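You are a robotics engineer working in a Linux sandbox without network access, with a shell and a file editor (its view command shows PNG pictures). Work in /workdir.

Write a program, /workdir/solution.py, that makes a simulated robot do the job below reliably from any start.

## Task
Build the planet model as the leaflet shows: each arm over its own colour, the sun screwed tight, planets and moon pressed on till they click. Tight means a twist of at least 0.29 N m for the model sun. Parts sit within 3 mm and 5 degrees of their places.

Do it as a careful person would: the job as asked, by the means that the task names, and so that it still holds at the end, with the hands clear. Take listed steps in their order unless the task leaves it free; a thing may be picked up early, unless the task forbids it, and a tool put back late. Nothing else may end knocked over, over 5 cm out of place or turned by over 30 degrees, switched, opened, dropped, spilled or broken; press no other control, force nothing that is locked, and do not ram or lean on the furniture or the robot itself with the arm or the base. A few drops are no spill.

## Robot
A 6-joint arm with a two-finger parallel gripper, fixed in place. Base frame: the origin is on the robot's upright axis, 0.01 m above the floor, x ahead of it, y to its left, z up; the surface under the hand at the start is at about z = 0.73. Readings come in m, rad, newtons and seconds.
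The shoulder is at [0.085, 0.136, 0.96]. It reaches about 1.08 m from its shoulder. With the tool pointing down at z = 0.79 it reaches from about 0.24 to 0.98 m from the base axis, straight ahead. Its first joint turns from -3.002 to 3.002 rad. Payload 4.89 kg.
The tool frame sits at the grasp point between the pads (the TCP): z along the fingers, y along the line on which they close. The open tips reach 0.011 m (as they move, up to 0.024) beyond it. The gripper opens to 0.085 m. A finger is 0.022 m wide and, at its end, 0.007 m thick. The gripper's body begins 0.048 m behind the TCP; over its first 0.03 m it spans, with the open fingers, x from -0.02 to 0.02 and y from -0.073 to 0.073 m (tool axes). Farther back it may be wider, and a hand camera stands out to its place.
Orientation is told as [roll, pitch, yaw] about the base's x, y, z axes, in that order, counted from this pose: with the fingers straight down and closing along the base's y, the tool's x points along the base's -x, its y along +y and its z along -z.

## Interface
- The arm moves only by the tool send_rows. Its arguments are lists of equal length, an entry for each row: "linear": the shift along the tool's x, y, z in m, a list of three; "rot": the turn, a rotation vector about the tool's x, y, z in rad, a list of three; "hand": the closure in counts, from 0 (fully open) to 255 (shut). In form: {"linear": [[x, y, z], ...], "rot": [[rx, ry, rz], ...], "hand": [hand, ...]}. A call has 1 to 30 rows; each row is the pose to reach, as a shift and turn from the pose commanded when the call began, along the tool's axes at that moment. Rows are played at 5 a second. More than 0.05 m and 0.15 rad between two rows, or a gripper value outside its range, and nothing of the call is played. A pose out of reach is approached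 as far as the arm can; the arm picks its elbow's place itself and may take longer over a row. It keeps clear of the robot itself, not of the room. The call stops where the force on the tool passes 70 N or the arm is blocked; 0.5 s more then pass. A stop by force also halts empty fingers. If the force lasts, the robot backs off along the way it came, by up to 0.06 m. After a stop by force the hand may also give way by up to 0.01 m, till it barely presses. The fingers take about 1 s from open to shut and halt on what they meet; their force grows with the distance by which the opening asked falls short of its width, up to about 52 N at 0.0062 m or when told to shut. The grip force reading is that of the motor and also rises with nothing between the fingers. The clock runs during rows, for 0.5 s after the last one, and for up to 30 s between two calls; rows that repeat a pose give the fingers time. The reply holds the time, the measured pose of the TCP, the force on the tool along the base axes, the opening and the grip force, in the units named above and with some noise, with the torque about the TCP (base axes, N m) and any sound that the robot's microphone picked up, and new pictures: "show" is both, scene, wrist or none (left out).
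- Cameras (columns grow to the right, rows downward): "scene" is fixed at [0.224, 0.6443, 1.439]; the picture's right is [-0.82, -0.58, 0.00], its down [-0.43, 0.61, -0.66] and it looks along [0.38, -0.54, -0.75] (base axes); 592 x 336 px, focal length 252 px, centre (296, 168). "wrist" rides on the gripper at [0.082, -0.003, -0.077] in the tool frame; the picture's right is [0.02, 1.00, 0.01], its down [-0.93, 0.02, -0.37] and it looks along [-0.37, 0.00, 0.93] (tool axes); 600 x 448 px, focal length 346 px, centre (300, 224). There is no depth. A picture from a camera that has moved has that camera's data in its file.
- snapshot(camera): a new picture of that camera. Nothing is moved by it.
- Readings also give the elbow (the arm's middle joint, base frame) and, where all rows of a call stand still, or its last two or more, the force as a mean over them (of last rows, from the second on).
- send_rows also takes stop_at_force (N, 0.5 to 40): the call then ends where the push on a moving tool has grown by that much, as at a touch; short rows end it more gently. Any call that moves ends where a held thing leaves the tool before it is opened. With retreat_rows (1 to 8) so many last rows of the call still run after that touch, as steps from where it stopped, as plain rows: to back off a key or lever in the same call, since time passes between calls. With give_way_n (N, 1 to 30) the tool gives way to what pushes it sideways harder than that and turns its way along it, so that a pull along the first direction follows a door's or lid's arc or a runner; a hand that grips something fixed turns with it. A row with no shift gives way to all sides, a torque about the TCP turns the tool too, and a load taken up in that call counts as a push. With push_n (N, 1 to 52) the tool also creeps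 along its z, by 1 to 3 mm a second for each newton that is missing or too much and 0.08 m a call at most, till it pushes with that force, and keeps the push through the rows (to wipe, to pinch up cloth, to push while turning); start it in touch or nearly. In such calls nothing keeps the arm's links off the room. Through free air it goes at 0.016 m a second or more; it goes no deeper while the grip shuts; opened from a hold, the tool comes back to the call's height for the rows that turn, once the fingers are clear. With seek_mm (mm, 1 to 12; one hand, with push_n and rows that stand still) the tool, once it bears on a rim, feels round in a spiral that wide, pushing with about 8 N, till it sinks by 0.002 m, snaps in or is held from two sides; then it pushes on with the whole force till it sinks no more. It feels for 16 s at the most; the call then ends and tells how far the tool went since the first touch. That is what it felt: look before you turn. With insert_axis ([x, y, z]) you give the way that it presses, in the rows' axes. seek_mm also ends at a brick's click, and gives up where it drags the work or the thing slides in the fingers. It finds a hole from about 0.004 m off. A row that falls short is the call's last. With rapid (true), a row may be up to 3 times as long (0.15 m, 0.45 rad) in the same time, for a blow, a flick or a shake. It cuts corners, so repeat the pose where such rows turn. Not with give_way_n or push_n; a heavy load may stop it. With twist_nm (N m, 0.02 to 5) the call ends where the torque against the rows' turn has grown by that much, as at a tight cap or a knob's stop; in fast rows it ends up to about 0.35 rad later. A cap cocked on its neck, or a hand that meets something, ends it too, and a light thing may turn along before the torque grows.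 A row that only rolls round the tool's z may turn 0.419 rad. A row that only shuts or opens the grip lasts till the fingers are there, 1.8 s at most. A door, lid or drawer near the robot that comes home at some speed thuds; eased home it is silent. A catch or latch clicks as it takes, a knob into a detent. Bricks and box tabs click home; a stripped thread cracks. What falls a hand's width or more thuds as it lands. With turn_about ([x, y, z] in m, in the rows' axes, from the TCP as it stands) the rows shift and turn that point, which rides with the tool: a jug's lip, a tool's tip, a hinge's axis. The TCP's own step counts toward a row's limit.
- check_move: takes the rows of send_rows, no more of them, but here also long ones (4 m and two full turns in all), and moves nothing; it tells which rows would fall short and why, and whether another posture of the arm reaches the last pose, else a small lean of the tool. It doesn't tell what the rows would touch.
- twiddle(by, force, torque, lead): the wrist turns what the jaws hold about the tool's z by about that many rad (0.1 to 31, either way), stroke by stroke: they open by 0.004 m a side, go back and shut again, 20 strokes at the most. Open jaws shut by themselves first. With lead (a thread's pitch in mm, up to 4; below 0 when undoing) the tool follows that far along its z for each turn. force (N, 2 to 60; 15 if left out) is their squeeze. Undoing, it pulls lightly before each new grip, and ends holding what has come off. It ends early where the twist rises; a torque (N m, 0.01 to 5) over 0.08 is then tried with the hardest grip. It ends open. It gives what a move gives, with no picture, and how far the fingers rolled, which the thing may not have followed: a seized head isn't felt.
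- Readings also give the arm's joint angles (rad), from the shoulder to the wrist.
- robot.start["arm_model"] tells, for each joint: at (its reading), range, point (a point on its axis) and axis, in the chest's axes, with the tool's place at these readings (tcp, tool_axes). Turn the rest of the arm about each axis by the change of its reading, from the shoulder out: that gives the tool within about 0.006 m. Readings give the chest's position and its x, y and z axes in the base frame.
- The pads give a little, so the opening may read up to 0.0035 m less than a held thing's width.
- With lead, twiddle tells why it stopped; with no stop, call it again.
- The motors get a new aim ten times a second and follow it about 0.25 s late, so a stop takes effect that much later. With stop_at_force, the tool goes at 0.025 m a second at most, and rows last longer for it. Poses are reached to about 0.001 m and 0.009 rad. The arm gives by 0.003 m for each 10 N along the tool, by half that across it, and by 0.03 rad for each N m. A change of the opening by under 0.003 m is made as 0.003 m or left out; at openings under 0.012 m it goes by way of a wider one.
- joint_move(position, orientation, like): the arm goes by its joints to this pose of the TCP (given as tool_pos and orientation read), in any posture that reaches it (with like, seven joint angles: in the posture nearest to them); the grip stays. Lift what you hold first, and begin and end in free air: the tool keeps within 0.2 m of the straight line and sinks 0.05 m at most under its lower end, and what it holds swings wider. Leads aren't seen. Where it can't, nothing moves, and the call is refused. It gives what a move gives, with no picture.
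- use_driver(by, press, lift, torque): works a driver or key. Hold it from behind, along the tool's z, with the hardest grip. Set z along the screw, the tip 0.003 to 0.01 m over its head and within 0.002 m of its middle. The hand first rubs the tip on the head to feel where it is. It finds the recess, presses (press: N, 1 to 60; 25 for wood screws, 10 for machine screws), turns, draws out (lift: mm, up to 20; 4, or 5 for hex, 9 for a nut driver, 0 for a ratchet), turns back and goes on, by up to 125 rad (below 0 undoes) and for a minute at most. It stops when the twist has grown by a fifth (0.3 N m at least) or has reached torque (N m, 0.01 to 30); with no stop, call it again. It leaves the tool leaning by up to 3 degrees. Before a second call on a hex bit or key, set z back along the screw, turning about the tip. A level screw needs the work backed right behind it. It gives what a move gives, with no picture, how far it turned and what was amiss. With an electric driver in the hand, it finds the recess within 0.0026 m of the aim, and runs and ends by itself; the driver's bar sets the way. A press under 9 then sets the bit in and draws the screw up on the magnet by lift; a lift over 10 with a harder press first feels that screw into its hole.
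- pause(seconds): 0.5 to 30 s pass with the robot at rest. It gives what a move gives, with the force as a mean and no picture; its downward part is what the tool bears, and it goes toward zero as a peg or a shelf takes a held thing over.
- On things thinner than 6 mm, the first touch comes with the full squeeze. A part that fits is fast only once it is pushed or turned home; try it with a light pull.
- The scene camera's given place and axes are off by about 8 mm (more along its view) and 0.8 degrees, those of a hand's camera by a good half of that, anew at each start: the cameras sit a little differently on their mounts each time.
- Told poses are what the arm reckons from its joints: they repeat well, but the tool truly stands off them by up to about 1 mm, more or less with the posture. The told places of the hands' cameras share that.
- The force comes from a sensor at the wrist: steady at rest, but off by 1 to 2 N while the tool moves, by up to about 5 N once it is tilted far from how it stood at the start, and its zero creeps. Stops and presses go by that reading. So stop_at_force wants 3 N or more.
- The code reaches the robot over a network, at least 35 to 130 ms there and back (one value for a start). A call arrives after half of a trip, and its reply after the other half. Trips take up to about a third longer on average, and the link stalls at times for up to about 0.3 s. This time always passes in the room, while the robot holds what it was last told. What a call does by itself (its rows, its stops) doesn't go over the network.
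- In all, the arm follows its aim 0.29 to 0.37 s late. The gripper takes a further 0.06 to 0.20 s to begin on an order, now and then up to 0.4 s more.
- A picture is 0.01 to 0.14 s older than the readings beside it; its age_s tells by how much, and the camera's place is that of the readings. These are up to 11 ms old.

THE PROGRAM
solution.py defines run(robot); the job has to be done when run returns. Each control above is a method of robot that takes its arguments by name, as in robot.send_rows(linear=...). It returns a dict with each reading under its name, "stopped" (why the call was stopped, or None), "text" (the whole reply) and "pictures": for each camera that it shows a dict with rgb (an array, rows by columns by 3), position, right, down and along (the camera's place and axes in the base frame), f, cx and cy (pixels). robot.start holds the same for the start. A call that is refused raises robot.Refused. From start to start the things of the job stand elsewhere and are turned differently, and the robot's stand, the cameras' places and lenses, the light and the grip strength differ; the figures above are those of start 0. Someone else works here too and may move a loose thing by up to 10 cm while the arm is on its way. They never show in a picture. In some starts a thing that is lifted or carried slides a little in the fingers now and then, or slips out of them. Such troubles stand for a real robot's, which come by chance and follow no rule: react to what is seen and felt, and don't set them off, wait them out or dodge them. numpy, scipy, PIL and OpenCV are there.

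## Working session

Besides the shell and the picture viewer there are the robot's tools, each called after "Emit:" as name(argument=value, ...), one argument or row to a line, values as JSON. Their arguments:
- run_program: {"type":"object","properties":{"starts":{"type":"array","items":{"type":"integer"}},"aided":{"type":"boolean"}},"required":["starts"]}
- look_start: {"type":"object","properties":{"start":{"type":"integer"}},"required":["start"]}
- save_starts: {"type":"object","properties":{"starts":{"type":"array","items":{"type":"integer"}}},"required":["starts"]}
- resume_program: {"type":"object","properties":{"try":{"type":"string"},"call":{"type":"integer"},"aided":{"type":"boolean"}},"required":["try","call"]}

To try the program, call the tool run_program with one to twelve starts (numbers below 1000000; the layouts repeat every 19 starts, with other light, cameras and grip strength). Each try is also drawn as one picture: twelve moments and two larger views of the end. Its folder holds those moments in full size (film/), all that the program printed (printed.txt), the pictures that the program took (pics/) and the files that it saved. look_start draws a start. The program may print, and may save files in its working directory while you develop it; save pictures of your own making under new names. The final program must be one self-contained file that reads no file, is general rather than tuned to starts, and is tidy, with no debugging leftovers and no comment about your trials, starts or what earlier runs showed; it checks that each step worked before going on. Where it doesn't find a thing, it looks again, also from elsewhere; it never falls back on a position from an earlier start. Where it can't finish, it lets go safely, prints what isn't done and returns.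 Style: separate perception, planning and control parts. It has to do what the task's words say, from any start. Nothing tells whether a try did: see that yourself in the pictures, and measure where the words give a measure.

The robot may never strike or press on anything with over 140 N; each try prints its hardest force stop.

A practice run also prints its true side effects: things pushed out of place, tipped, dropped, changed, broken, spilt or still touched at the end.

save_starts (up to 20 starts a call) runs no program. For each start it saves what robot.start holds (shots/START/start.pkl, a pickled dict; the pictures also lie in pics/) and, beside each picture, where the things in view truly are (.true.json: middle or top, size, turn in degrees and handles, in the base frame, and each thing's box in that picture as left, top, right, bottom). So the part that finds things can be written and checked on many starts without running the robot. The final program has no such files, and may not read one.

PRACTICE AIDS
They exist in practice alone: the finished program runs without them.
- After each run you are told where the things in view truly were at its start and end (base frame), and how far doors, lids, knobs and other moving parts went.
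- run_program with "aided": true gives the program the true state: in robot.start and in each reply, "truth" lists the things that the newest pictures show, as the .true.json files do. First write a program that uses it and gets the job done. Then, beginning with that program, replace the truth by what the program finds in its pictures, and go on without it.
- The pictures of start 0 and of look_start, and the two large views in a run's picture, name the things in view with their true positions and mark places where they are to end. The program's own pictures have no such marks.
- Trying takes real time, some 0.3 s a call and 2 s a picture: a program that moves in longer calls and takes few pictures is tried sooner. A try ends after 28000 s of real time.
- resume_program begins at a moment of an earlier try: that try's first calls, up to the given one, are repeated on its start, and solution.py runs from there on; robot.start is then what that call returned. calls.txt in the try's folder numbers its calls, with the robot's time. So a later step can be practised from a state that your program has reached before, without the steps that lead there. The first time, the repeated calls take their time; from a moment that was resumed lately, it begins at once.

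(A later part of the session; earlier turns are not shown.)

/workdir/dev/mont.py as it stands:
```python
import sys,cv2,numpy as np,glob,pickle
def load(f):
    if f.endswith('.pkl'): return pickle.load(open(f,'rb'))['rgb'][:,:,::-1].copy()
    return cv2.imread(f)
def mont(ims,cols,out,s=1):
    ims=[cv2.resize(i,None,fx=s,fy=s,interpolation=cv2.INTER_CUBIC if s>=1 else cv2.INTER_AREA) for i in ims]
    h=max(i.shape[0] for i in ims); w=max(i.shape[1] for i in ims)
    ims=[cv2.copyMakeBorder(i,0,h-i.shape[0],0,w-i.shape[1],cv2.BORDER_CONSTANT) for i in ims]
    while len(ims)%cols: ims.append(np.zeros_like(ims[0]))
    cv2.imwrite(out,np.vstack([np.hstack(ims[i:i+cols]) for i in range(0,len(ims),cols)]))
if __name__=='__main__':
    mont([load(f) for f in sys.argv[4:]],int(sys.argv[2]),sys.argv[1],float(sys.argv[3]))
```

```bash
cd /workdir && wc -l src/*.py && cat src/p5*.py
```

```text
   124 src/p1_head.py
   199 src/p2_kit.py
   183 src/p3_view.py
   482 src/p4_find.py
   442 src/p5_plan.py
   334 src/p6_hand.py
   288 src/p7_job.py
  2052 total
# ======================================================================================================================
# Planning
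# ======================================================================================================================

HOVER = 0.042
TRAVEL_ROOM, EDGE_ROOM = 0.015, 0.06
TRAVEL_LEVELS = np.array([0, 0.09, 0.12, 0.16, 0.2, 0.24, 0.3, 0.38])
TOPPLED = 1.0
NOTHING = beads([], 0)
POST_BETWEEN_FINGERS = 0.064
BOX_MARGINS = np.array([0.6, 1, 3, 0.6, 1, 3, 4, 5, 5, 6, 6]) * MM

Posture = namedtuple("Posture", "spin spare body")
# The part's pose in the tool frame, the fingers' gap on it and before, and the side from which the hand comes.
Grasp = namedtuple("Grasp", "held width opening side")
# Poses at which a part may be let go, each with a cost; what stands round them; whether they are on the model.
Target = namedtuple("Target", "goals obstacles final", defaults=[False])


def lean(axes):
    """The angle between the fingers and straight down."""
    return np.arccos(np.clip(-axes[2, 2], -1, 1))


def tip_reach(opening):
    """How far the finger tips stand beyond the TCP."""
    return np.interp(opening / MM, [0, 18, 25, 35, 52, 68, 85], [23.2, 23.6, 23.3, 22.3, 19.7, 16.4, 10.2]) * MM


def hand_boxes(opening):
    """The hand as boxes (lowest and highest corner) in the tool frame; the first six are the fingers."""
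    w, t = opening / 2 / MM, tip_reach(opening) / MM
    finger = [[(-11, w, t - 18), (11, w + 8, t)], [(-14, w, t - 38), (14, w + 17, t - 18)],
              [(-20, w - 2, -78), (20, max(w + 31, 62), t - 38)]]
    mirrored = [[(a[0], -b[1], a[2]), (b[0], -a[1], b[2])] for a, b in finger]
    body = [[(-20, -40, -78), (20, 40, -48)], [(-45, -45, -240), (45, 45, -78)], [(-58, -17, -118), (-35, 17, -64)],
            [(62, -24, -110), (102, 24, -66)], [(35, -20, -130), (80, 20, -90)]]
    return np.array(finger + mirrored + body) * MM


def box_points(boxes, count=2):
    """A grid of points through each box: its corners, unless more points to an edge are asked for."""
    shares = np.indices([count] * 3).reshape(3, -1).T / (count - 1)
    return boxes[:, :1] + shares * (boxes[:, 1:] - boxes[:, :1])


def backed_off(tool, by, side=UP):
    """The tool drawn along its pads toward this side."""
    return tool.shifted(by * unit(side - tool.R[:, 1] * (tool.R[:, 1] @ side)))


def hides(obstacles, eye, point, radius):
    """Whether something stands between the eye and a thing of this radius."""
    sight = np.linspace(point + unit(eye - point) * (radius + 0.012), eye, 25)
    return gap_between(beads(sight, 0.6 * radius), obstacles) < 0


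def ranked(options, penalty):
    """Yields (cost, option) pairs by cost plus penalty(option), working out only the penalties that matter."""
    heap = [(cost, k, False, option) for k, (cost, option) in enumerate(options)]
    heapify(heap)
    while heap and heap[0][0] < np.inf:
        cost, k, complete, option = heappop(heap)
        if complete:
            yield cost, option
        else:
            heappush(heap, (cost + penalty(option), k, True, option))


def tightness(room, wanted):
    """A cost that grows as the room falls short of what is wanted."""
    return np.inf if room < 0 else max(1 - room / wanted, 0)


def rest_attitudes(part, pose):
    """The attitudes in which one move can leave a loose part, the best first. Hubs fall upright from a slant."""
    back, tilts, slants = swing(pose.R[:, 2], UP), [0.0], []
    if isinstance(part, Ball) and pose.tilt > 0.2:
        tilts += [0.15, *np.arange(part.fallen_tilt, pose.tilt - 0.3, 0.25), pose.tilt]
    elif isinstance(part, Arm) and pose.tilt > TOPPLED:
        slants = [turn([roll, 0, 0]) for roll in (-0.9, 0.9)] + [turn([0, -rise, 0]) for rise in (0.7, 0.85, 0.99)]
        tilts = [pose.tilt]
    elif pose.tilt > TOPPLED:
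        tilts = [0.3, 0.55, pose.tilt]
    most = 1.4 if type(part) is Ball else 2 * MAX_LEAN
    return slants + [turn(back - unit(back) * tilt) @ pose.R for tilt in tilts if pose.tilt - tilt < most]


def sameness(a, b):
    """A cost for leaving a part at the same tilt and in much the same place or heading as before."""
    return (abs(a.tilt - b.tilt) < 0.2) * (0.2 * (norm(a.p - b.p) < 0.05) + 0.8 * max(a.R[:, 0] @ b.R[:, 0], 0))


def overlap(a, b):
    """How much two tool poses put the fingers in the same place, from 0 to 1."""
    return (norm(a.p - b.p) < 0.03) * abs(np.diag(a.R.T @ b.R)).min() ** 12


def settled(part, pose, board):
    """About where a part comes to rest that is let go on the board in this pose."""
    if isinstance(part, Ball) or pose.tilt > TOPPLED:
        return pose
    return Pose([*pose.p[:2], board.p[2]], turn(UP * pose.yaw), pose.scale)


class Kinematics:
    """The arm's geometry, read from the robot's own model."""

    def __init__(self, start):
        model = start["arm_model"]
        points, across, last = np.array(model["point"]), np.array(model["axis"][1]), np.array(model["axis"][6])
        wrist = points[6] + last * ((points[5] - points[6]) @ last)
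        self.base = start["chest position"] + points[0]
        self.side, self.hand = (wrist - points[0]) @ across, norm(model["tcp"] - wrist)
        self.upper, self.fore, self.link = norm(np.cross(np.diff([*points[[1, 3, 4]], wrist], axis=0), across))

    def posture(self, tool):
        """The wrist's unwrapped yaw, the angle left to the nearest joint limit and the lower arm as spheres."""
        x, _, z = tool.R.T
        wrist = tool.p - self.hand * z - self.base
        distance = max(norm(wrist[:2]), self.side)
        pan = bearing(wrist) - np.arcsin(self.side / distance)
        ahead, across, _ = turn(UP * pan).T
        slope = np.arctan2(z @ ahead, z[2]) - np.pi / 2
        link = ahead * np.sin(slope) + UP * np.cos(slope)
        end = wrist - self.link * link - self.side * across
        bend = np.arccos(np.clip((end @ end - self.upper ** 2 - self.fore ** 2) / (2 * self.upper * self.fore), -1, 1))
        roll = np.arctan2(-x @ np.cross(z, link), -x @ link)
        rise = np.arctan2(end[2], end @ ahead) - np.arctan2(np.sin(bend), self.fore / self.upper + np.cos(bend))
        forearm = end - np.outer([0, 0.08, 0.16], ahead * np.cos(rise) + UP * np.sin(rise))
        spare = min(3.0 - abs(roll), bend - 0.15, 2.65 - bend, (distance - self.side - 0.1) / self.side,
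                    2 * np.arccos(abs(z @ across)) - 0.8)
        return Posture(pan - roll, spare, beads(self.base + [wrist, wrist - self.link * link, *forearm], 0.06))

    def within_reach(self, tool):
        """The pose, drawn toward the robot if it is too far away."""
        choices = [tool.shifted(-heading(bearing(tool.p)) * inward) for inward in np.arange(0, 0.2, 0.02)]
        return next((choice for choice in choices if self.posture(choice).spare > 0), tool)

    def glide(self, a, b, step=0.045, angle=0.14):
        """Poses along the straight line from a to b, turning the way that the wrist has room for."""
        ends = []
        for tool in (a, b):
            tilt, spin = swing(-UP, tool.R[:, 2]), self.posture(tool).spin
            ends.append([*tool.p, *tilt, spin + wrap(bearing(-turn(-tilt) @ tool.R[:, 0]) - spin)])
        change = np.subtract(*ends)
        count = int(max(norm(change[:3]) / step, (norm(change[3:6]) + abs(change[6])) / angle)) + 1
        return [Pose(x[:3], turn(x[3:6]) @ tool_axes(x[6])) for x in np.linspace(*ends, count + 1)[1:]]


class Scene:
    """What is known about the work: where the fixtures are, which parts lie loose and which are built in."""

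    def __init__(self):
        self.stand = self.board = self.leaflet = None
        self.sectors, self.loose, self.built = {}, {}, []

    def expect_stand(self, stand):
        """Until the board is seen, takes it to lie under the stand, facing the robot."""
        self.stand, self.board = stand, Pose(stand.p, turn(UP * (bearing(stand.p) - np.pi / 2)))

    def seat(self, part):
        """The part's pose in the finished model."""
        if part in PLANETS:
            arm, pin = PLANETS[part]
            return self.seat(ARMS[arm]) @ Pose(ARMS[arm].pins[pin] + UP * (RISER_TOP + part.foot))
        below = sum(other.height for other in PARTS[:PARTS.index(part)])
        sector = self.sectors.get(part, self.sectors[SQUARE_ARM])
        return self.stand @ Pose(UP * (COLLAR_TOP + below + part.foot), SECTORS[sector])

    def peg(self, part):
        """How far the post or pin reaches above the underside of the seated part."""
        if part in PLANETS:
            return PIN_TOP - RISER_TOP
        return self.stand(UP * (POST_TOP + part.foot))[2] - self.seat(part).p[2]

    def drop(self, part):
        """How far above its seat a part has to be let go, because the post would meet the palm."""
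        return max(self.peg(part) - POST_BETWEEN_FINGERS, 0)

    def model(self, parts, drop=None):
        """These parts on the stand, as spheres, over the heights at which they may hang."""
        if drop is None:
            drop = min(map(self.drop, parts), default=0)
        lifts = np.outer(np.linspace(0, drop, int(np.ceil(drop / 0.03)) + 1), UP)
        bodies = [placed(part.body, self.seat(part).shifted(lift)) for part in parts for lift in lifts]
        return np.vstack([NOTHING, *bodies])

    def fixtures(self):
        """The stand, pegs and leaflet as spheres; a leaflet that wasn't seen counts as a wall behind the board."""
        leaflets = [self.leaflet] if self.leaflet else [self.board @ Pose([u, 0.2, 0]) for u in (-0.21, 0.21)]
        a, b, c, _ = LEAFLET_CORNERS
        sheet = np.linspace(a, b, 19)[:, None] + np.linspace(0, c - b, 14)
        return np.vstack([placed(STAND_BODY, self.stand), beads(self.board(PEGS - UP * 2 * MM), PEG_RADIUS)]
                         + [beads(leaflet(sheet), 0.018) for leaflet in leaflets])

    def taken(self, but=None):
        """The loose parts, as spheres."""
        bodies = [placed(part.body, pose) for part, pose in self.loose.items() if part is not but]
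        return np.vstack([NOTHING, *bodies])

    def obstacles(self, but=None, drop=None):
        return np.vstack([self.fixtures(), self.taken(but), self.model(self.built, drop)])


class Planner:
    """Chooses routes, viewpoints, grasps and places that the arm reaches without touching anything."""

    def __init__(self, scene, kinematics):
        self.scene, self.kinematics = scene, kinematics
        self.camera = HERE  # the wrist camera's pose in the tool frame
        self.vacated = {part: [] for part in PARTS}  # the poses from which each part had to be moved
        self.blocked = []  # tool poses on the way to which the fingers met something

    def room(self, tool, opening, obstacles, floor=0.0):
        """How far the robot stays from the obstacles; negative where it would touch, be too low or not reach."""
        posture, boxes, board = self.kinematics.posture(tool), hand_boxes(opening), self.scene.board
        if posture.spare < 0 or posture.body[:, 2].min() < board.p[2] + floor + 0.08:
            return -1.0
        bottoms = tool(box_points(boxes))[..., 2].min(1)
        low = bottoms < board.p[2] + floor + BOX_MARGINS
        for count in (2, 8) if low.any() else ():
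            points = tool(box_points(boxes[low], count))
            if ((points[..., 2] - ground(board, points, 2.5 * MM)).min(1) < floor + BOX_MARGINS[low]).any():
                return -1.0
        near = obstacles[(norm(obstacles[:, :3] - tool(-0.1 * UP)) < 0.19)
                         & (obstacles[:, 2] + obstacles[:, 3] > bottoms.min() - 0.03)]
        points = tool.local(near[:, None, :3])
        gaps = norm(np.maximum(boxes[:, 0] - points, points - boxes[:, 1]).clip(0)) - near[:, 3:] - BOX_MARGINS
        tall = obstacles[obstacles[:, 2] > posture.body[:, 2].min() - 0.11]
        return min(gaps.min(initial=0.03), gap_between(posture.body, tall))

    def access(self, tool, grasp, obstacles, side=UP):
        """The cost of bringing the open hand to this pose from this side and closing it on the part there."""
        if self.kinematics.posture(tool).spare < 0.08:
            return np.inf
        room = self.room(tool, grasp.width, obstacles)
        for distance in np.linspace(0, HOVER, 4 if side is UP else 8):
            if room >= 0:
                room = min(room, self.room(backed_off(tool, distance, side), grasp.opening, obstacles))
        return tightness(room, 5 * MM)

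    def comes_free(self, part, tool, grasp, obstacles):
        """Whether the gripped part can be drawn out the way the hand came, and then lifted."""
        way = [backed_off(tool, distance, grasp.side) for distance in np.linspace(0, HOVER, 7)]
        way += [way[-1].shifted(UP * height) for height in np.arange(0.01, 0.1, 0.01)]
        gaps = [gap_between(placed(part.body, there @ grasp.held), obstacles) for there in way]
        return min(gaps) > min(gaps[0], 0) - 1.5 * MM

    def lift_off(self, part, tool, grasp):
        """The corners of the way out for a gripped part. One that lies by the table's front edge is drawn in first."""
        board, obstacles, load = self.scene.board, self.scene.obstacles(part), placed(part.body, grasp.held)
        low, top = (backed_off(tool, distance, grasp.side) for distance in (BOARD_THICKNESS + 0.006, HOVER))
        wanted = EDGE_ROOM - BOARD_HALF[1] - board.local(tool(grasp.held.p))[1]
        for inward, aside in product(np.arange(wanted, 0.01, -0.015) if grasp.side is UP else [], (0, -0.7, 0.7)):
            shift = inward * board.R @ [aside, 1, 0]
            corners = [low, low.shifted(shift), top.shifted(shift)]
            way = [there for leg in zip(corners, corners[1:]) for there in self.kinematics.glide(*leg, 0.006)]
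            if all(min(self.room(there, grasp.width, obstacles), gap_between(placed(load, there), obstacles)) > 0.006
                   for there in way):
                return corners
        return [top]

    def travel_room(self, tool, opening, load, obstacles):
        """The room round the hand and its load (spheres in the tool frame), up to as much as travel wants."""
        carried = placed(load, tool)
        lowest = np.min(carried[:, 2] - carried[:, 3], initial=tool(box_points(hand_boxes(opening)))[..., 2].min())
        tall = obstacles[obstacles[:, 2] + obstacles[:, 3] > lowest - TRAVEL_ROOM]
        height = lowest - self.scene.board.p[2]
        return min(self.room(tool, opening, tall), gap_between(carried, tall), height, TRAVEL_ROOM)

    def route(self, start, goal, opening, load=NOTHING):
        """The corners of a low, clear way for the hand and its load, or None."""
        obstacles, board = self.scene.obstacles(), self.scene.board

        def room(tool):
            return self.travel_room(tool, opening, load, obstacles)

        def clear(a, b, wanted):
            way = self.kinematics.glide(a, b, 0.018, 0.08)
            spins = [self.kinematics.posture(tool).spin for tool in way]
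            return (abs(np.diff(spins)) < 1).all() and all(room(tool) >= wanted for tool in way)

        def raised(tool, level):
            return self.kinematics.within_reach(tool.shifted(UP * max(level - tool.p[2], 0)))

        if self.kinematics.posture(goal).spare < 0:
            return None
        for detour, level in product((False, True), board.p[2] + TRAVEL_LEVELS):
            a, b = raised(start, level), raised(goal, level)
            way = self.kinematics.glide(a, b)
            corners = [a, Pose([*board.p[:2], level], way[len(way) // 2].R), b] if detour else [a, b]
            if (all(room(corner) >= TRAVEL_ROOM for corner in corners)
                    and all(clear(*leg, TRAVEL_ROOM) for leg in zip(corners, corners[1:]))
                    and all(clear(end, top, min(room(end) - MM, 3 * MM)) for end, top in ((start, a), (goal, b)))):
                return [c for c in corners if min(norm(c.p - start.p), norm(c.p - goal.p)) > MM] + [goal]
        return None

    def carrying_route(self, start, goal, opening, load):
        """Like route, but keeps the load near the table for as long as the way toward the goal is clear."""
        direct = self.route(start, goal, opening, load)
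        if not direct or max(corner.p[2] for corner in direct) < start.p[2] + 0.04:
            return direct
        obstacles, stops = self.scene.obstacles(), []
        for level, axes in product(self.scene.board.p[2] + TRAVEL_LEVELS[:2], (goal.R, start.R)):
            low = start.shifted(UP * max(level - start.p[2], 0))
            way = self.kinematics.glide(low, Pose([*goal.p[:2], low.p[2]], axes), 0.018, 0.08)
            free = list(takewhile(lambda tool: self.travel_room(tool, opening, load, obstacles) >= TRAVEL_ROOM, way))
            stops += free[:-4:-2]
        for stop in sorted(stops, key=lambda tool: norm(tool.p[:2] - goal.p[:2]) + tool.p[2]):
            legs = [self.route(a, b, opening, load) for a, b in ((start, stop), (stop, goal))]
            if all(legs):
                return legs[0] + legs[1]
        return direct

    def viewpoints(self, tool, opening, point, distance, slant, yaw=None, seen=(), radius=0.0, side=None):
        """Tool poses, the best first, that aim the camera at the point: from that side, or from sides not yet seen."""
        obstacles, spin, camera = self.scene.obstacles(), self.kinematics.posture(tool).spin, self.camera
        yaw = spin if yaw is None else yaw
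        options = []
        for tilt, azimuth in [(0, 0), *product((0.25, 0.5, 0.8, 1.1), yaw + np.arange(12) * np.pi / 6)]:
            look = heading(azimuth) * np.sin(tilt) - UP * np.cos(tilt)
            apart = min([norm(look - unit(point - view.camera.p)) for view in seen], default=2)
            amiss = max(1.4 * np.sin(slant) + 0.1 - apart, 0) if side is None else norm(look + side) + (apart < 0.2)
            options += [(abs(tilt - slant) + 3 * amiss + 2 * farther + 0.15 * abs(twist),
                         (look, distance * (1 + farther), yaw + twist))
                        for farther, twist in product((0, 0.15, 0.35, 0.6, 1), np.arange(-3, 5) * np.pi / 4)]

        def pose(look, away, facing):
            axes = turn(swing(tool_axes(facing) @ camera.R[:, 2], look)) @ tool_axes(facing)
            return Pose(point - look * away - axes @ camera.p, axes)

        def penalty(option):
            there = pose(*option)
            posture = self.kinematics.posture(there)
            if lean(there.R) > MAX_LEAN or posture.spare < 0.08 or self.room(there, opening, obstacles, 0.045) < 0.02:
                return np.inf
            hidden = radius > 0 and hides(obstacles, there(camera.p), point, radius)
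            return 0.1 * abs(posture.spin - spin) + 1.5 * hidden

        return (pose(*option) for _, option in ranked(options, penalty))

    def mounting(self, part):
        """Where the part is let go on the model, with what stands round that place."""
        seat, drop = self.scene.seat(part), self.scene.drop(part)
        turns = 1 if isinstance(part, Arm) else 4 if part is SLEEVE else 24
        obstacles = self.scene.obstacles(part, drop)
        return Target([(0.0, seat.shifted(UP * drop).turned(UP * 2 * np.pi * k / turns)) for k in range(turns)],
                      obstacles[norm(obstacles[:, :2] - seat.p[:2]) > part.radius], final=True)

    def parking(self, part, axes, near):
        """Free places on the board, clear of the finished model, for the part turned to these axes."""
        scene = self.scene
        obstacles = np.vstack([scene.obstacles(part), scene.model(PARTS)])
        spots = scene.board(level_grid(np.zeros(3), BOARD_HALF - 0.03, 0.012)).reshape(-1, 3)
        free = (norm(spots[:, None, :2] - obstacles[:, :2]) - obstacles[:, 3]).min(1) - part.radius
        inside = (BOARD_HALF - abs(scene.board.local(spots)[:, :2])).min(1)
        costs = (0.5 * norm(spots - near) + 30 * (0.03 - free).clip(0) + 4 * (0.07 - inside).clip(0)
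                 + 5 * (abs(norm(spots[:, :2]) - 0.67) - 0.14).clip(0))
        height = max(np.max(part.body[:, 3] - part.body[:, :3] @ axes[2]), part.foot * axes[2, 2]) * scene.stand.scale
        goals, costs = [], costs - costs.min()
        for _ in range(5 + 3 * isinstance(part, Arm)):
            cost, spot = costs.min(), spots[costs.argmin()]
            costs[norm(spots - spot) < 0.06] = np.inf
            for k in range(12):
                goal = Pose(spot + UP * height, turn(UP * k * np.pi / 6) @ axes, scene.stand.scale)
                body = np.vstack([placed(part.body, pose) for pose in (goal, settled(part, goal, scene.board))])
                if gap_between(body, obstacles) > 0.008 and (ground(scene.board, body[:, :3]) == spot[2]).all():
                    goals.append((cost + sum(sameness(goal, old) for old in self.vacated[part]), goal))
        return Target(goals, scene.obstacles(part))

    def placings(self, grasp, target, spin):
        """(cost, goal) for the goals at which the hand can let go of the part, the best first."""
        def penalty(goal):
            unseen = hides(target.obstacles, (goal @ hold)(self.camera.p) + UP * HOVER, goal.p - UP * 0.01, 0.012)
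            return self.access(goal @ hold, grasp, target.obstacles) + 0.4 * unseen

        hold = grasp.held.inverse()
        postures = [self.kinematics.posture(goal @ hold) for _, goal in target.goals]
        return ranked([(cost + 0.03 * abs(posture.spin - spin) + 0.3 * tightness(posture.spare, 0.4), goal)
                       for (cost, goal), posture in zip(target.goals, postures)], penalty)

    def holds(self, part, handle, goal, spin, straight):
        """(cost, tool pose) for the ways to hold a loose part by this handle that also suit the goal's tilt."""
        pose = self.scene.loose[part]
        anchor, reach = pose(handle.point), tip_reach(handle.width * pose.scale)
        grips = [(0.06 * k * (k + 1) + 40 * abs(offset), [offset, 0, reach - depth])
                 for k, depth in enumerate(handle.depths) for offset in ([0] if straight else [0, -5.5 * MM, 5.5 * MM])]
        for axes in handle.axes if type(part) is Ball else pose.R @ handle.axes:
            leans = np.array([lean(axes), lean(goal.R @ pose.R.T @ axes)])
            if leans.max() < handle.lean and not (straight and leans[0] > 0.01):
                posture = self.kinematics.posture(Pose(anchor - axes @ grips[0][1], axes))
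                on_neck = isinstance(part, Ball) * abs(axes[:, 1] @ pose.R[:, 2])
                bar_hidden = isinstance(part, Arm) * min(1 - axes[:, 0] @ pose.R[:, 0], 1)
                cost = (0.3 * leans.sum() + 0.5 * leans @ leans + 2 * on_neck + 0.25 * bar_hidden
                        + 0.03 * abs(posture.spin - spin) + 0.3 * tightness(posture.spare, 0.4))
                yield from ((cost + extra, Pose(anchor - axes @ point, axes)) for extra, point in grips)

    def grasp(self, part, target, spin, also=beads([], 0)):
        """The best way to take the loose part so that it can be put at the target, or None."""
        pose = self.scene.loose[part]
        own, others = placed(part.body, pose), np.vstack([self.scene.obstacles(part), also])
        others = others[norm(others[:, :3] - pose.p) < 0.45]
        options = []
        for handle in part.handles[:1 if target.final else None]:
            width = handle.width * pose.scale
            for cost, tool in self.holds(part, handle, target.goals[0][1], spin, part is SUN and target.final):
                sides = [UP] + [-tool.R[:, 2] * [1, 1, steep] for steep in (1, 0.1) if tool.R[2, 2] > -0.9]
                options += [(cost + 0.2 * (spare < 0.01) + 0.6 * k, (tool, width, width + spare, side))
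                            for spare in (0.012, 0.007) for k, side in enumerate(sides)]

        def penalty(option):
            tool, *rest = option
            grasp, (_, aside, ahead) = Grasp(tool.inverse() @ pose, *rest), tool.local(own[:, :3]).T
            pinched = (abs(aside) + own[:, 3] < 0.52 * grasp.width) & (ahead > -0.015)
            taking = self.access(tool, grasp, np.vstack([others, own[~pinched]]), grasp.side)
            if taking == np.inf or not self.comes_free(part, tool, grasp, others):
                return np.inf
            placing = next(self.placings(grasp, target, self.kinematics.posture(tool).spin), [np.inf])[0]
            return taking + placing + sum(overlap(tool, other) for other in self.blocked)

        return next((Grasp(tool.inverse() @ pose, *rest) for _, (tool, *rest) in ranked(options, penalty)), None)

    def rehousing(self, part, spin):
        """A grasp and a target that put the part in a free place, as nearly upright as the hand can turn it."""
        pose = self.scene.loose[part]
        self.vacated[part].append(pose)
        for axes in rest_attitudes(part, pose):
            target = self.parking(part, axes, pose.p)
            grasp = target.goals and self.grasp(part, target, spin)
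            if grasp:
                return grasp, target
        return None

    def in_the_way(self, part):
        """Whether the growing model would hit or cover the loose part before its turn comes."""
        flat = [1, 1, 0, 1]
        coming = self.scene.model(PARTS[:PARTS.index(part)])
        gap = gap_between(placed(part.body, self.scene.loose[part]) * flat, coming * flat)
        return gap < 0.008 or (gap < 0.05 and not self.grasp(part, self.mounting(part), 0.0, coming))
```

```bash
cd /workdir && cat src/p7*.py && cat dev/lib.py && cat dev/t_c53.py
```

```text
# ======================================================================================================================
# The job
# ======================================================================================================================

ATTEMPTS = 6
SEATED, TIGHT, TIGHTENING = 0.18, 0.29, 0.39
THREAD_PITCH = 1.0 * MM
WRIST_SWING = 2.9
ARM_GIVE = 0.3 * MM
FEELING_OFFSETS = np.vstack([circle(np.zeros(3), r * MM, count)[:, :3] for r, count in ((0, 1), (0.9, 6), (1.8, 10))])


class Builder:
    """Takes the leaflet's steps in order, checks each one and takes it up again after a setback."""

    def __init__(self, robot):
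        self.scene = Scene()
        self.planner = Planner(self.scene, Kinematics(robot.start))
        self.hand = Hand(robot, self.planner)
        self.scout = Scout(self.hand, robot.start)
        self.planned = self.origin = None  # of the part in the hand: the grasp as planned, and where it lay
        self.fastened, self.sun_twist = set(), 0.0

    def build(self):
        if not self.persist("survey", self.scout.survey):
            return
        for part in PARTS:
            self.make_room()
            if not self.persist(part.name, self.install, part) and part not in PLANETS:
                return

    def persist(self, subject, step, *arguments):
        """Takes a step until it works. Returns whether it did."""
        for _ in range(ATTEMPTS):
            try:
                self.free_hand()
                step(*arguments)
                return True
            except Setback as setback:
                print(f"{subject}: {setback}")
        return False

    def make_room(self):
        for part in PARTS:
            if part in self.scene.loose and self.planner.in_the_way(part):
                self.persist(part.name, self.clear_away, part)

    def clear_away(self, part):
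        self.scout.inspect(part)
        self.rehouse(part)

    def install(self, part):
        lost = part not in self.scene.loose
        if lost and (isinstance(part, Sleeve) or part in self.fastened) and self.scout.check_mounted(part):
            return
        if not lost or part in self.fastened or not self.unhook(part):
            self.fetch(part)
        if part is SUN:
            self.screw_on()
        elif part in PLANETS:
            self.press_on(part)
        else:
            self.slide_on(part)
        if not self.scout.check_mounted(part):
            raise Setback("it doesn't show in its place")

    def unhook(self, part):
        """Picks the part up if it hangs loosely on the post or on its pin. Returns whether it did."""
        hand, scene, pose = self.hand, self.scene, self.scout.find_caught(part)
        if pose is None:
            return False
        scene.loose[part] = pose
        try:
            if not self.pick_to_mount(part):
                raise Setback("it is caught where the hand can't get at it")
        finally:
            scene.loose.pop(part, None)
        if hand.rise(max(scene.seat(part).p[2] + scene.peg(part) + 0.02 - hand.load.p[2], 0), stop_at_force=5):
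            hand.let_go()
            hand.rise()
            raise Setback("it is stuck")
        return True

    def fetch(self, part):
        """Picks the part up, first standing it upright or moving it if need be."""
        for _ in range(6):
            pose = self.scout.inspect(part)
            if pose.tilt < (0.6 if isinstance(part, Sleeve) else 0.1) and self.pick_to_mount(part):
                return
            self.rehouse(part)
        raise Setback("it can't be stood where the hand can take it")

    def pick_to_mount(self, part):
        """Picks the part up in a way that fits the model. Returns False, without moving, if there is none."""
        grasp = self.planner.grasp(part, self.planner.mounting(part), self.hand.spin)
        if grasp:
            self.pick(part, grasp)
        return grasp is not None

    def rehouse(self, part):
        """Moves the part to a free place or, if the fingers can't get at it, a part that lies next to it."""
        bodies = {other: placed(other.body, pose) for other, pose in self.scene.loose.items()}
        gaps = {other: gap_between(bodies[part], body) for other, body in bodies.items()}
        for other in sorted((other for other in gaps if gaps[other] < 0.025), key=gaps.get):
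            plan = self.planner.rehousing(other, self.hand.spin)
            if plan:
                self.pick(other, plan[0])
                self.set_down(plan[1])
                if self.scene.loose[other].tilt < 0.2:
                    self.scout.upset.remove(other)
                return
        raise Setback("the hand can't get at it")

    def pick(self, part, grasp):
        hand, loose = self.hand, self.scene.loose
        hand.grasp = self.planned = grasp
        hand.set_fingers(grasp.opening)
        if not hand.travel(backed_off(loose[part] @ grasp.held.inverse(), HOVER, grasp.side)):
            raise Setback("there is no clear way to it")
        pose = loose[part] = self.origin = self.scout.last_look(part)
        tool = pose @ grasp.held.inverse()
        self.scout.upset.add(part)
        hand.move(tool, 0.005, stop_at_force=5)
        if norm(hand.tool.p - tool.p) > 2.5 * MM:
            self.planner.blocked.append(tool)
            hand.rise(side=grasp.side)
            raise Setback("the fingers met something on the way down")
        hand.set_fingers(0)
        if not hand.is_full():
            hand.let_go()
            hand.rise(side=grasp.side)
            raise Setback("the fingers didn't close on it")
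        hand.part, hand.load = part, loose.pop(part).shifted(tool.R[:, 1] * tool.local(hand.tool.p)[1])
        self.scout.see_load(carried=False)
        for corner in self.planner.lift_off(part, hand.tool, hand.grasp):
            hand.move(corner, 0.012)

    def hover(self, target, height):
        """Carries the part to this height over the target and sees how it sits. Returns the goal and the view."""
        hand = self.hand
        for _, goal in islice(self.planner.placings(self.planned, target, hand.spin), 5):
            if hand.travel(goal.shifted(UP * height) @ hand.grasp.held.inverse()):
                return goal, self.scout.see_load(carried=True)
        raise Setback("there is no clear way to its place")

    def lower(self, goal, height, force, step, **options):
        """Brings the part straight down to the goal from this height. Returns how far above the goal it ends."""
        hand = self.hand
        tool = goal @ hand.grasp.held.inverse()
        hand.move(tool.shifted(UP * height), 0.012)
        hand.move(tool.shifted(-UP * 2 * MM), step, stop_at_force=force, **options)
        return hand.load.p[2] - goal.p[2]

    def set_down(self, target):
        hand, part = self.hand, self.hand.part
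        goal, _ = self.hover(target, HOVER)
        self.lower(goal, 0.006, 3, 0.0015)
        self.scene.loose[part] = settled(part, hand.load, self.scene.board)
        hand.let_go()
        hand.rise()

    def free_hand(self):
        """After a setback, sets down what is still in the hand and checks that the stand is where it was."""
        part = self.hand.part
        if part:
            axes = self.origin.R if isinstance(part, Ball) or self.origin.tilt > TOPPLED else np.eye(3)
            target = self.planner.parking(part, axes, self.hand.tool.p)
            self.set_down(target._replace(goals=target.goals + [(10.0, self.origin)]))
            self.scout.refind_stand()

    def slide_on(self, part):
        """Threads an arm or the sleeve on to the post."""
        hand, scene = self.hand, self.scene
        target, stand = self.planner.mounting(part), scene.stand
        post = scene.peg(part) - scene.drop(part)
        goal, view = self.hover(target, post + 0.022)
        if not self.scout.follow_stand(view):
            raise Setback("the stand has been moved")
        goal, short = scene.stand @ stand.inverse() @ goal, post
        for wiggle in (0, 0, 0.08, -0.08) if part is SLEEVE else (0, 0, 0):
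            short = self.lower(goal.turned(UP * wiggle), short + 0.004, 9, 0.005, give_way_n=2)
            if short < 3 * MM:
                hand.let_go()
                hand.rise(post + 0.022)
                return
        hand.rise(post + 0.022 - short)
        raise Setback("it doesn't go down the post")

    def feel_for_hole(self, goal, peg):
        """Lowers a ball's hole over a peg of this length, feeling round where it comes down on its rim."""
        for offset in FEELING_OFFSETS:
            if self.lower(goal.shifted(offset), peg + 2.5 * MM, 4, 0.001) < peg - 2 * MM:
                return
        self.hand.rise()
        raise Setback("its hole doesn't find the pin")

    def press_on(self, planet):
        hand, scene = self.hand, self.scene
        arm, pin = ARMS[PLANETS[planet][0]], PLANETS[planet][1]
        goal, view = self.hover(self.planner.mounting(planet), HOVER)
        followed = self.scout.follow_stand(view)
        top = measure_pin(arm, pin, scene.seat(arm), view)
        if top is None and not followed:
            raise Setback("its pin isn't where it was")
        goal = Pose(scene.seat(planet).p if top is None else top + UP * planet.foot * goal.scale, goal.R, goal.scale)
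        self.feel_for_hole(goal, scene.peg(planet))
        for force in (7, 10, 14, 19, 25, 33, 45):
            short, more = hand.load.p[2] - goal.p[2], min(force - hand.reply["wrist_force"][2], 40)
            if hand.heard_click() or short < -3 * MM - ARM_GIVE * force / 2 or (force > 12 and short > 2 * MM):
                break
            if more > 3:
                hand.move(hand.tool.shifted(-UP * (short + 1.5 * MM + ARM_GIVE * more)), 0.001, stop_at_force=more)
        if not hand.heard_click():
            hand.rise()
            raise Setback("it doesn't click")
        self.fastened.add(planet)
        hand.let_go()
        hand.rise()

    def screw_on(self):
        hand, scene = self.hand, self.scene
        goal, view = self.hover(self.planner.mounting(SUN), HOVER)
        if not self.scout.follow_stand(view):
            raise Setback("the stand has been moved")
        hand.twist(-WRIST_SWING - hand.roll, 0.41)
        seat = scene.seat(SUN)
        self.feel_for_hole(Pose(seat.p, hand.load.R, seat.scale), scene.peg(SUN))
        self.sun_twist = 0.0
        for _ in range(16):
            stroke = WRIST_SWING - hand.roll
            if hand.twist(stroke, 0.2, THREAD_PITCH * stroke / (2 * np.pi), twist_nm=0.08):
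                self.sun_twist = self.tighten()
            if self.sun_twist > SEATED:
                break
            self.regrip(-WRIST_SWING)
        self.fastened.add(SUN)
        hand.let_go()
        hand.rise()

    def regrip(self, roll):
        """Takes a new grip with the wrist at this roll. Returns the torque reading of the free hand."""
        hand = self.hand
        hand.let_go()
        hand.twist(roll - hand.roll, 0.41)
        rest = hand.reply["ft_torque"][2]
        hand.set_fingers(0)
        return rest

    def tighten(self):
        """Twists in small steps, bearing down so that the stand doesn't turn along. Returns the twist reached."""
        hand, reached = self.hand, 0.0
        for push in (12, 17):
            rest, peaks = self.regrip(-1.0), [-1.0] * 4 + [0.0]
            while len(peaks) < 25 and peaks[-5] + 0.015 < peaks[-1] < TIGHTENING:
                hand.twist(0.05, 0.03, push_n=push)
                peaks.append(max(peaks[-1], hand.reply["ft_torque"][2] - rest))
            reached = max(reached, peaks[-1])
            if not SEATED < reached < TIGHT + 0.05:
                break
        return reached

    def undone(self):
        """The steps that are left."""
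        steps = [f"fitting {part.name}" for part in PARTS if part not in self.scene.built]
        return steps + ([] if self.sun_twist >= TIGHT else ["tightening the sun"])

    def withdraw(self):
        """Leaves the hand empty and well clear of the model."""
        hand = self.hand
        try:
            self.free_hand()
        except Setback:
            hand.move(hand.tool.shifted(UP * (self.scene.board.p[2] - hand.tool.p[2])), 0.005, stop_at_force=4)
            hand.let_go()
        hand.travel(Pose(0.55 * heading(bearing(hand.tool.p)) + UP * (BOARD_LEVEL + 0.33), tool_axes(hand.spin)))


def run(robot):
    builder = Builder(robot)
    for stage in (builder.build, builder.withdraw):
        try:
            stage()
        except (Setback, robot.Refused) as trouble:
            print(f"Stopped: {trouble}")
    if builder.undone():
        print(f"Not done: {', '.join(builder.undone())}.")
    else:
        print(f"The model is built, with the sun tightened to {builder.sun_twist:.2f} N m.")
import pickle,glob,json,time,sys,os
for f in sorted(glob.glob('/workdir/src/p*.py')): exec(compile(open(f).read(),f,'exec'))
np.set_printoptions(precision=4,suppress=True,linewidth=200)
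from mont import mont
def loadv(f,mount=Pose([0,0,0])):
    c=pickle.load(open(f,'rb'))
    v=View(c,mount,Pose(c['p'],c['R'])(box_points(hand_boxes(c['w'])[:6]))); v.c=c; v.file=f
    return v
def truth(run):
    T={}
    for f in sorted(glob.glob(run+'/v*.pkl'))[::-1]:
        for t in pickle.load(open(f,'rb'))['truth'] or []:
            if 'size' in t: T[(t['name'],t['size'][0])]=t
    return list(T.values())
def tget(T,n): return ([t for t in T if n in t['name']]+[None])[0]
def calib(run):
    V=[loadv(f) for f in sorted(glob.glob(run+'/*_cal.pkl'))]
    t=tget(V[0].c['truth'],'stand')
    g=Pose([*t['centre'][:2],.745]); S=[]
    for v in V:
        s=sight_stand(v,g); S.append(s); g=s or g
    ok=[i for i,s in enumerate(S) if s]
    st,mount,ag=calibrate([V[i] for i in ok],[S[i] for i in ok])
    return [V[i] for i in ok],st,mount,ag
def u8(im): return (np.nan_to_num(im)[...,::-1].clip(0,1)*255).astype('u1')
def data():
    for run,d in pickle.load(open('/workdir/tmp/data.pkl','rb')).items():
        yield run,Pose(**d['st']),Pose(**d['m']),Pose(**d['b']),d['T']
def facing(v,c,half,n):
    d=unit(c-v.camera.p); r=unit(np.cross(d,UP)); dn=np.cross(d,r)
    g=np.linspace(-half,half,n); X,Y=np.meshgrid(g,g)
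    uv=v.project(c+X[...,None]*r+Y[...,None]*dn).astype('f4')
    return cv2.remap(v.c['rgb'][:,:,::-1].copy(),uv,None,cv2.INTER_CUBIC)
def label(im,s,y=12): cv2.putText(im,s,(2,y),0,.4,(255,0,255),1); return im
def true_poses(T,scale):
    out={}
    for t in T:
        n=t['name'].split()[-1]; c=np.array(t['centre'])
        if n=='arm':
            k=min(ARMS,key=lambda a:abs((a.pins[0,0]+.0192)*scale-t['size'][0])); y=np.radians(t['yaw'])
            p=c-heading(y)*((k.pins[0,0]+.0192)/2-.0144)*scale+(heading(y+np.pi/2)*.012*scale if len(k.pins)>1 else 0)-UP*.0141*scale
            P=Pose(p,turn(UP*y),scale)
        else:
            k=[k for k in PARTS if k.name.lower()==n]
            if not k: continue
            k=k[0]
            P=Pose(c-UP*.00875*scale if n=='sleeve' else c+UP*(-.0007 if n=='sun' else .001)*np.cos(np.radians(t['tilt'])),turn(UP*np.radians(t['yaw'])),scale)
        P.t=t; out[k]=P
    return out
import warnings; warnings.simplefilter('ignore')
def views(run,pat,m,b):
    V=[loadv(f,m) for f in sorted(glob.glob(run+'/'+pat))]; w=np.ones(3,'f4')*.7
    for v in V:
        x=board_white(v,b); v.white=w=w if x is None else x
    return V
def draw(im,v,k,P,col=(255,0,255),z=1):
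    for u in v.project(P(k.outline(P.local(v.camera.p))[:,:3])):
        if np.abs(u).max()<2000: cv2.circle(im,tuple(np.round((u+.5)*z-.5).astype(int).tolist()),0 if z==1 else 1,col,-1)
    return im
def part(n): return [p for p in PARTS if p.name==n][0]
_VC={}; _PF={}
def picfile(run,call):
    if run not in _PF:
        calls=[int(l.split()[0]) for l in open(run+'/log.txt') if "'show'" in l]
        files=sorted(glob.glob(run+'/pics/*_wrist.png'),key=lambda f:int(os.path.basename(f).split('_')[0]))
        _PF[run]=dict(zip(calls,files[max(len(files)-len(calls),1):]))
    return _PF[run][call]
def pic(run,call,hid=(),cam=None,white=None,told=None,f=None):
    key=(run,call)
    if key not in _VC:
        if len(_VC)>150: _VC.clear()
        rgb=cv2.imread(picfile(run,call))[:,:,::-1].copy(); T=Pose(*told[1:])
        c=dict(rgb=rgb,f=f,cx=rgb.shape[1]/2,cy=rgb.shape[0]/2,position=T.p,right=T.R[:,0],down=T.R[:,1],along=T.R[:,2])
        v=View(c,T.inverse()@Pose(*cam[1:]),hid); v.c=c; v.call=call; _VC[key]=v
    v=_VC[key]; v.camera=Pose(*cam[1:]); v.white=white
    return v
def cook(x,run):
    if not isinstance(x,tuple): return x
    if x[0]=='Pose': return Pose(*x[1:])
    if x[0]=='Part': return part(x[1])
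    if x[0]=='View': return pic(run,*x[1:])
    if x[0]=='dict': return {cook(k,run):cook(v,run) for k,v in x[1]}
    return [cook(v,run) for v in x[1]]
def events(run,*names,call=None,who=None):
    if not os.path.exists(run+'/events.pkl'): return
    f=open(run+'/events.pkl','rb')
    while True:
        try: n,c,a,r,T=pickle.load(f)
        except EOFError: return
        if n in names and call in (None,c) and (who is None or any(isinstance(x,tuple) and x[0]=='Part' and x[1] in who for x in a[1])): yield n,c,cook(a,run),cook(r,run),T
def R(p): return sorted(glob.glob('/workdir/runs/'+p),key=lambda r:(r.split('_start')[0],int(r.split('start')[1])))
def tru(T,k,s=1):
    for (n,size),(c,t) in T.items():
        n=n.split()[-1]
        if n==k.name.lower() or (n=='arm' and isinstance(k,Arm) and abs((k.pins[0,0]+.0192)*s-size)<.005): return t
def crop(v,p,half=50,z=3,marks=()):
    im=cv2.resize(v.c['rgb'][:,:,::-1],None,fx=z,fy=z,interpolation=cv2.INTER_CUBIC)
    for (k,P),col in zip(marks,[(255,0,255),(0,255,0),(0,0,255)]*9):
        if P is not None: draw(im,v,k,P,col,z)
    u=np.clip(v.project(p),0,v.image.shape[1::-1]).astype(int); h=half*z
    return cv2.copyMakeBorder(im,h,h,h,h,0)[u[1]*z:u[1]*z+2*h,u[0]*z:u[0]*z+2*h].copy()
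def state(run,call):
    f=open(run+'/states.pkl','rb'); best=None
    while True:
        try: x=pickle.load(f)
        except EOFError: break
        if x[0]<=call: best=x
    st=cook(best[2],run); sc=Scene(); sc.__dict__.update(st['scene']); kin=Kinematics.__new__(Kinematics); kin.__dict__.update(st['kin'])
    pl=Planner(sc,kin); pl.camera=st['camera']@st['mount']; return sc,pl
def fp(x): return x and '<%.1f %.1f %.1f y%.1f t%.1f>' % (*x.p * 1000, np.degrees(x.yaw), np.degrees(x.tilt))
def balls():
    for run,c,n,P,V,b,t in pickle.load(open('/workdir/tmp/balls.pkl','rb')):
        W=[]
        for d in V:
            v=View.__new__(View); v.__dict__.update(d); v.camera=Pose(**d['camera']); W.append(v)
        yield run,c,part(n),Pose(**P),W,Pose(**b),t
def body_at(k,P): return placed(k.body,P)
from lib import *
run=R('032_start53')[0]
sc,pl=state(run,585)
E=part('Earth')
P=[r for n,c,a,r,T in events(run,'orient_ball',call=585)][0][0]
sc.loose[E]=P
for k in range(4):
    t=time.time()
    g,tg=pl.rehousing(E,-1.3); pl.vacated[E].clear()
    tool=P@g.held.inverse()
    print(fp(tool),np.degrees(lean(tool.R)),tool.R[:,1],g.opening,fp(tg.goals[0][1]),time.time()-t)
    pl.blocked.append(tool)
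```

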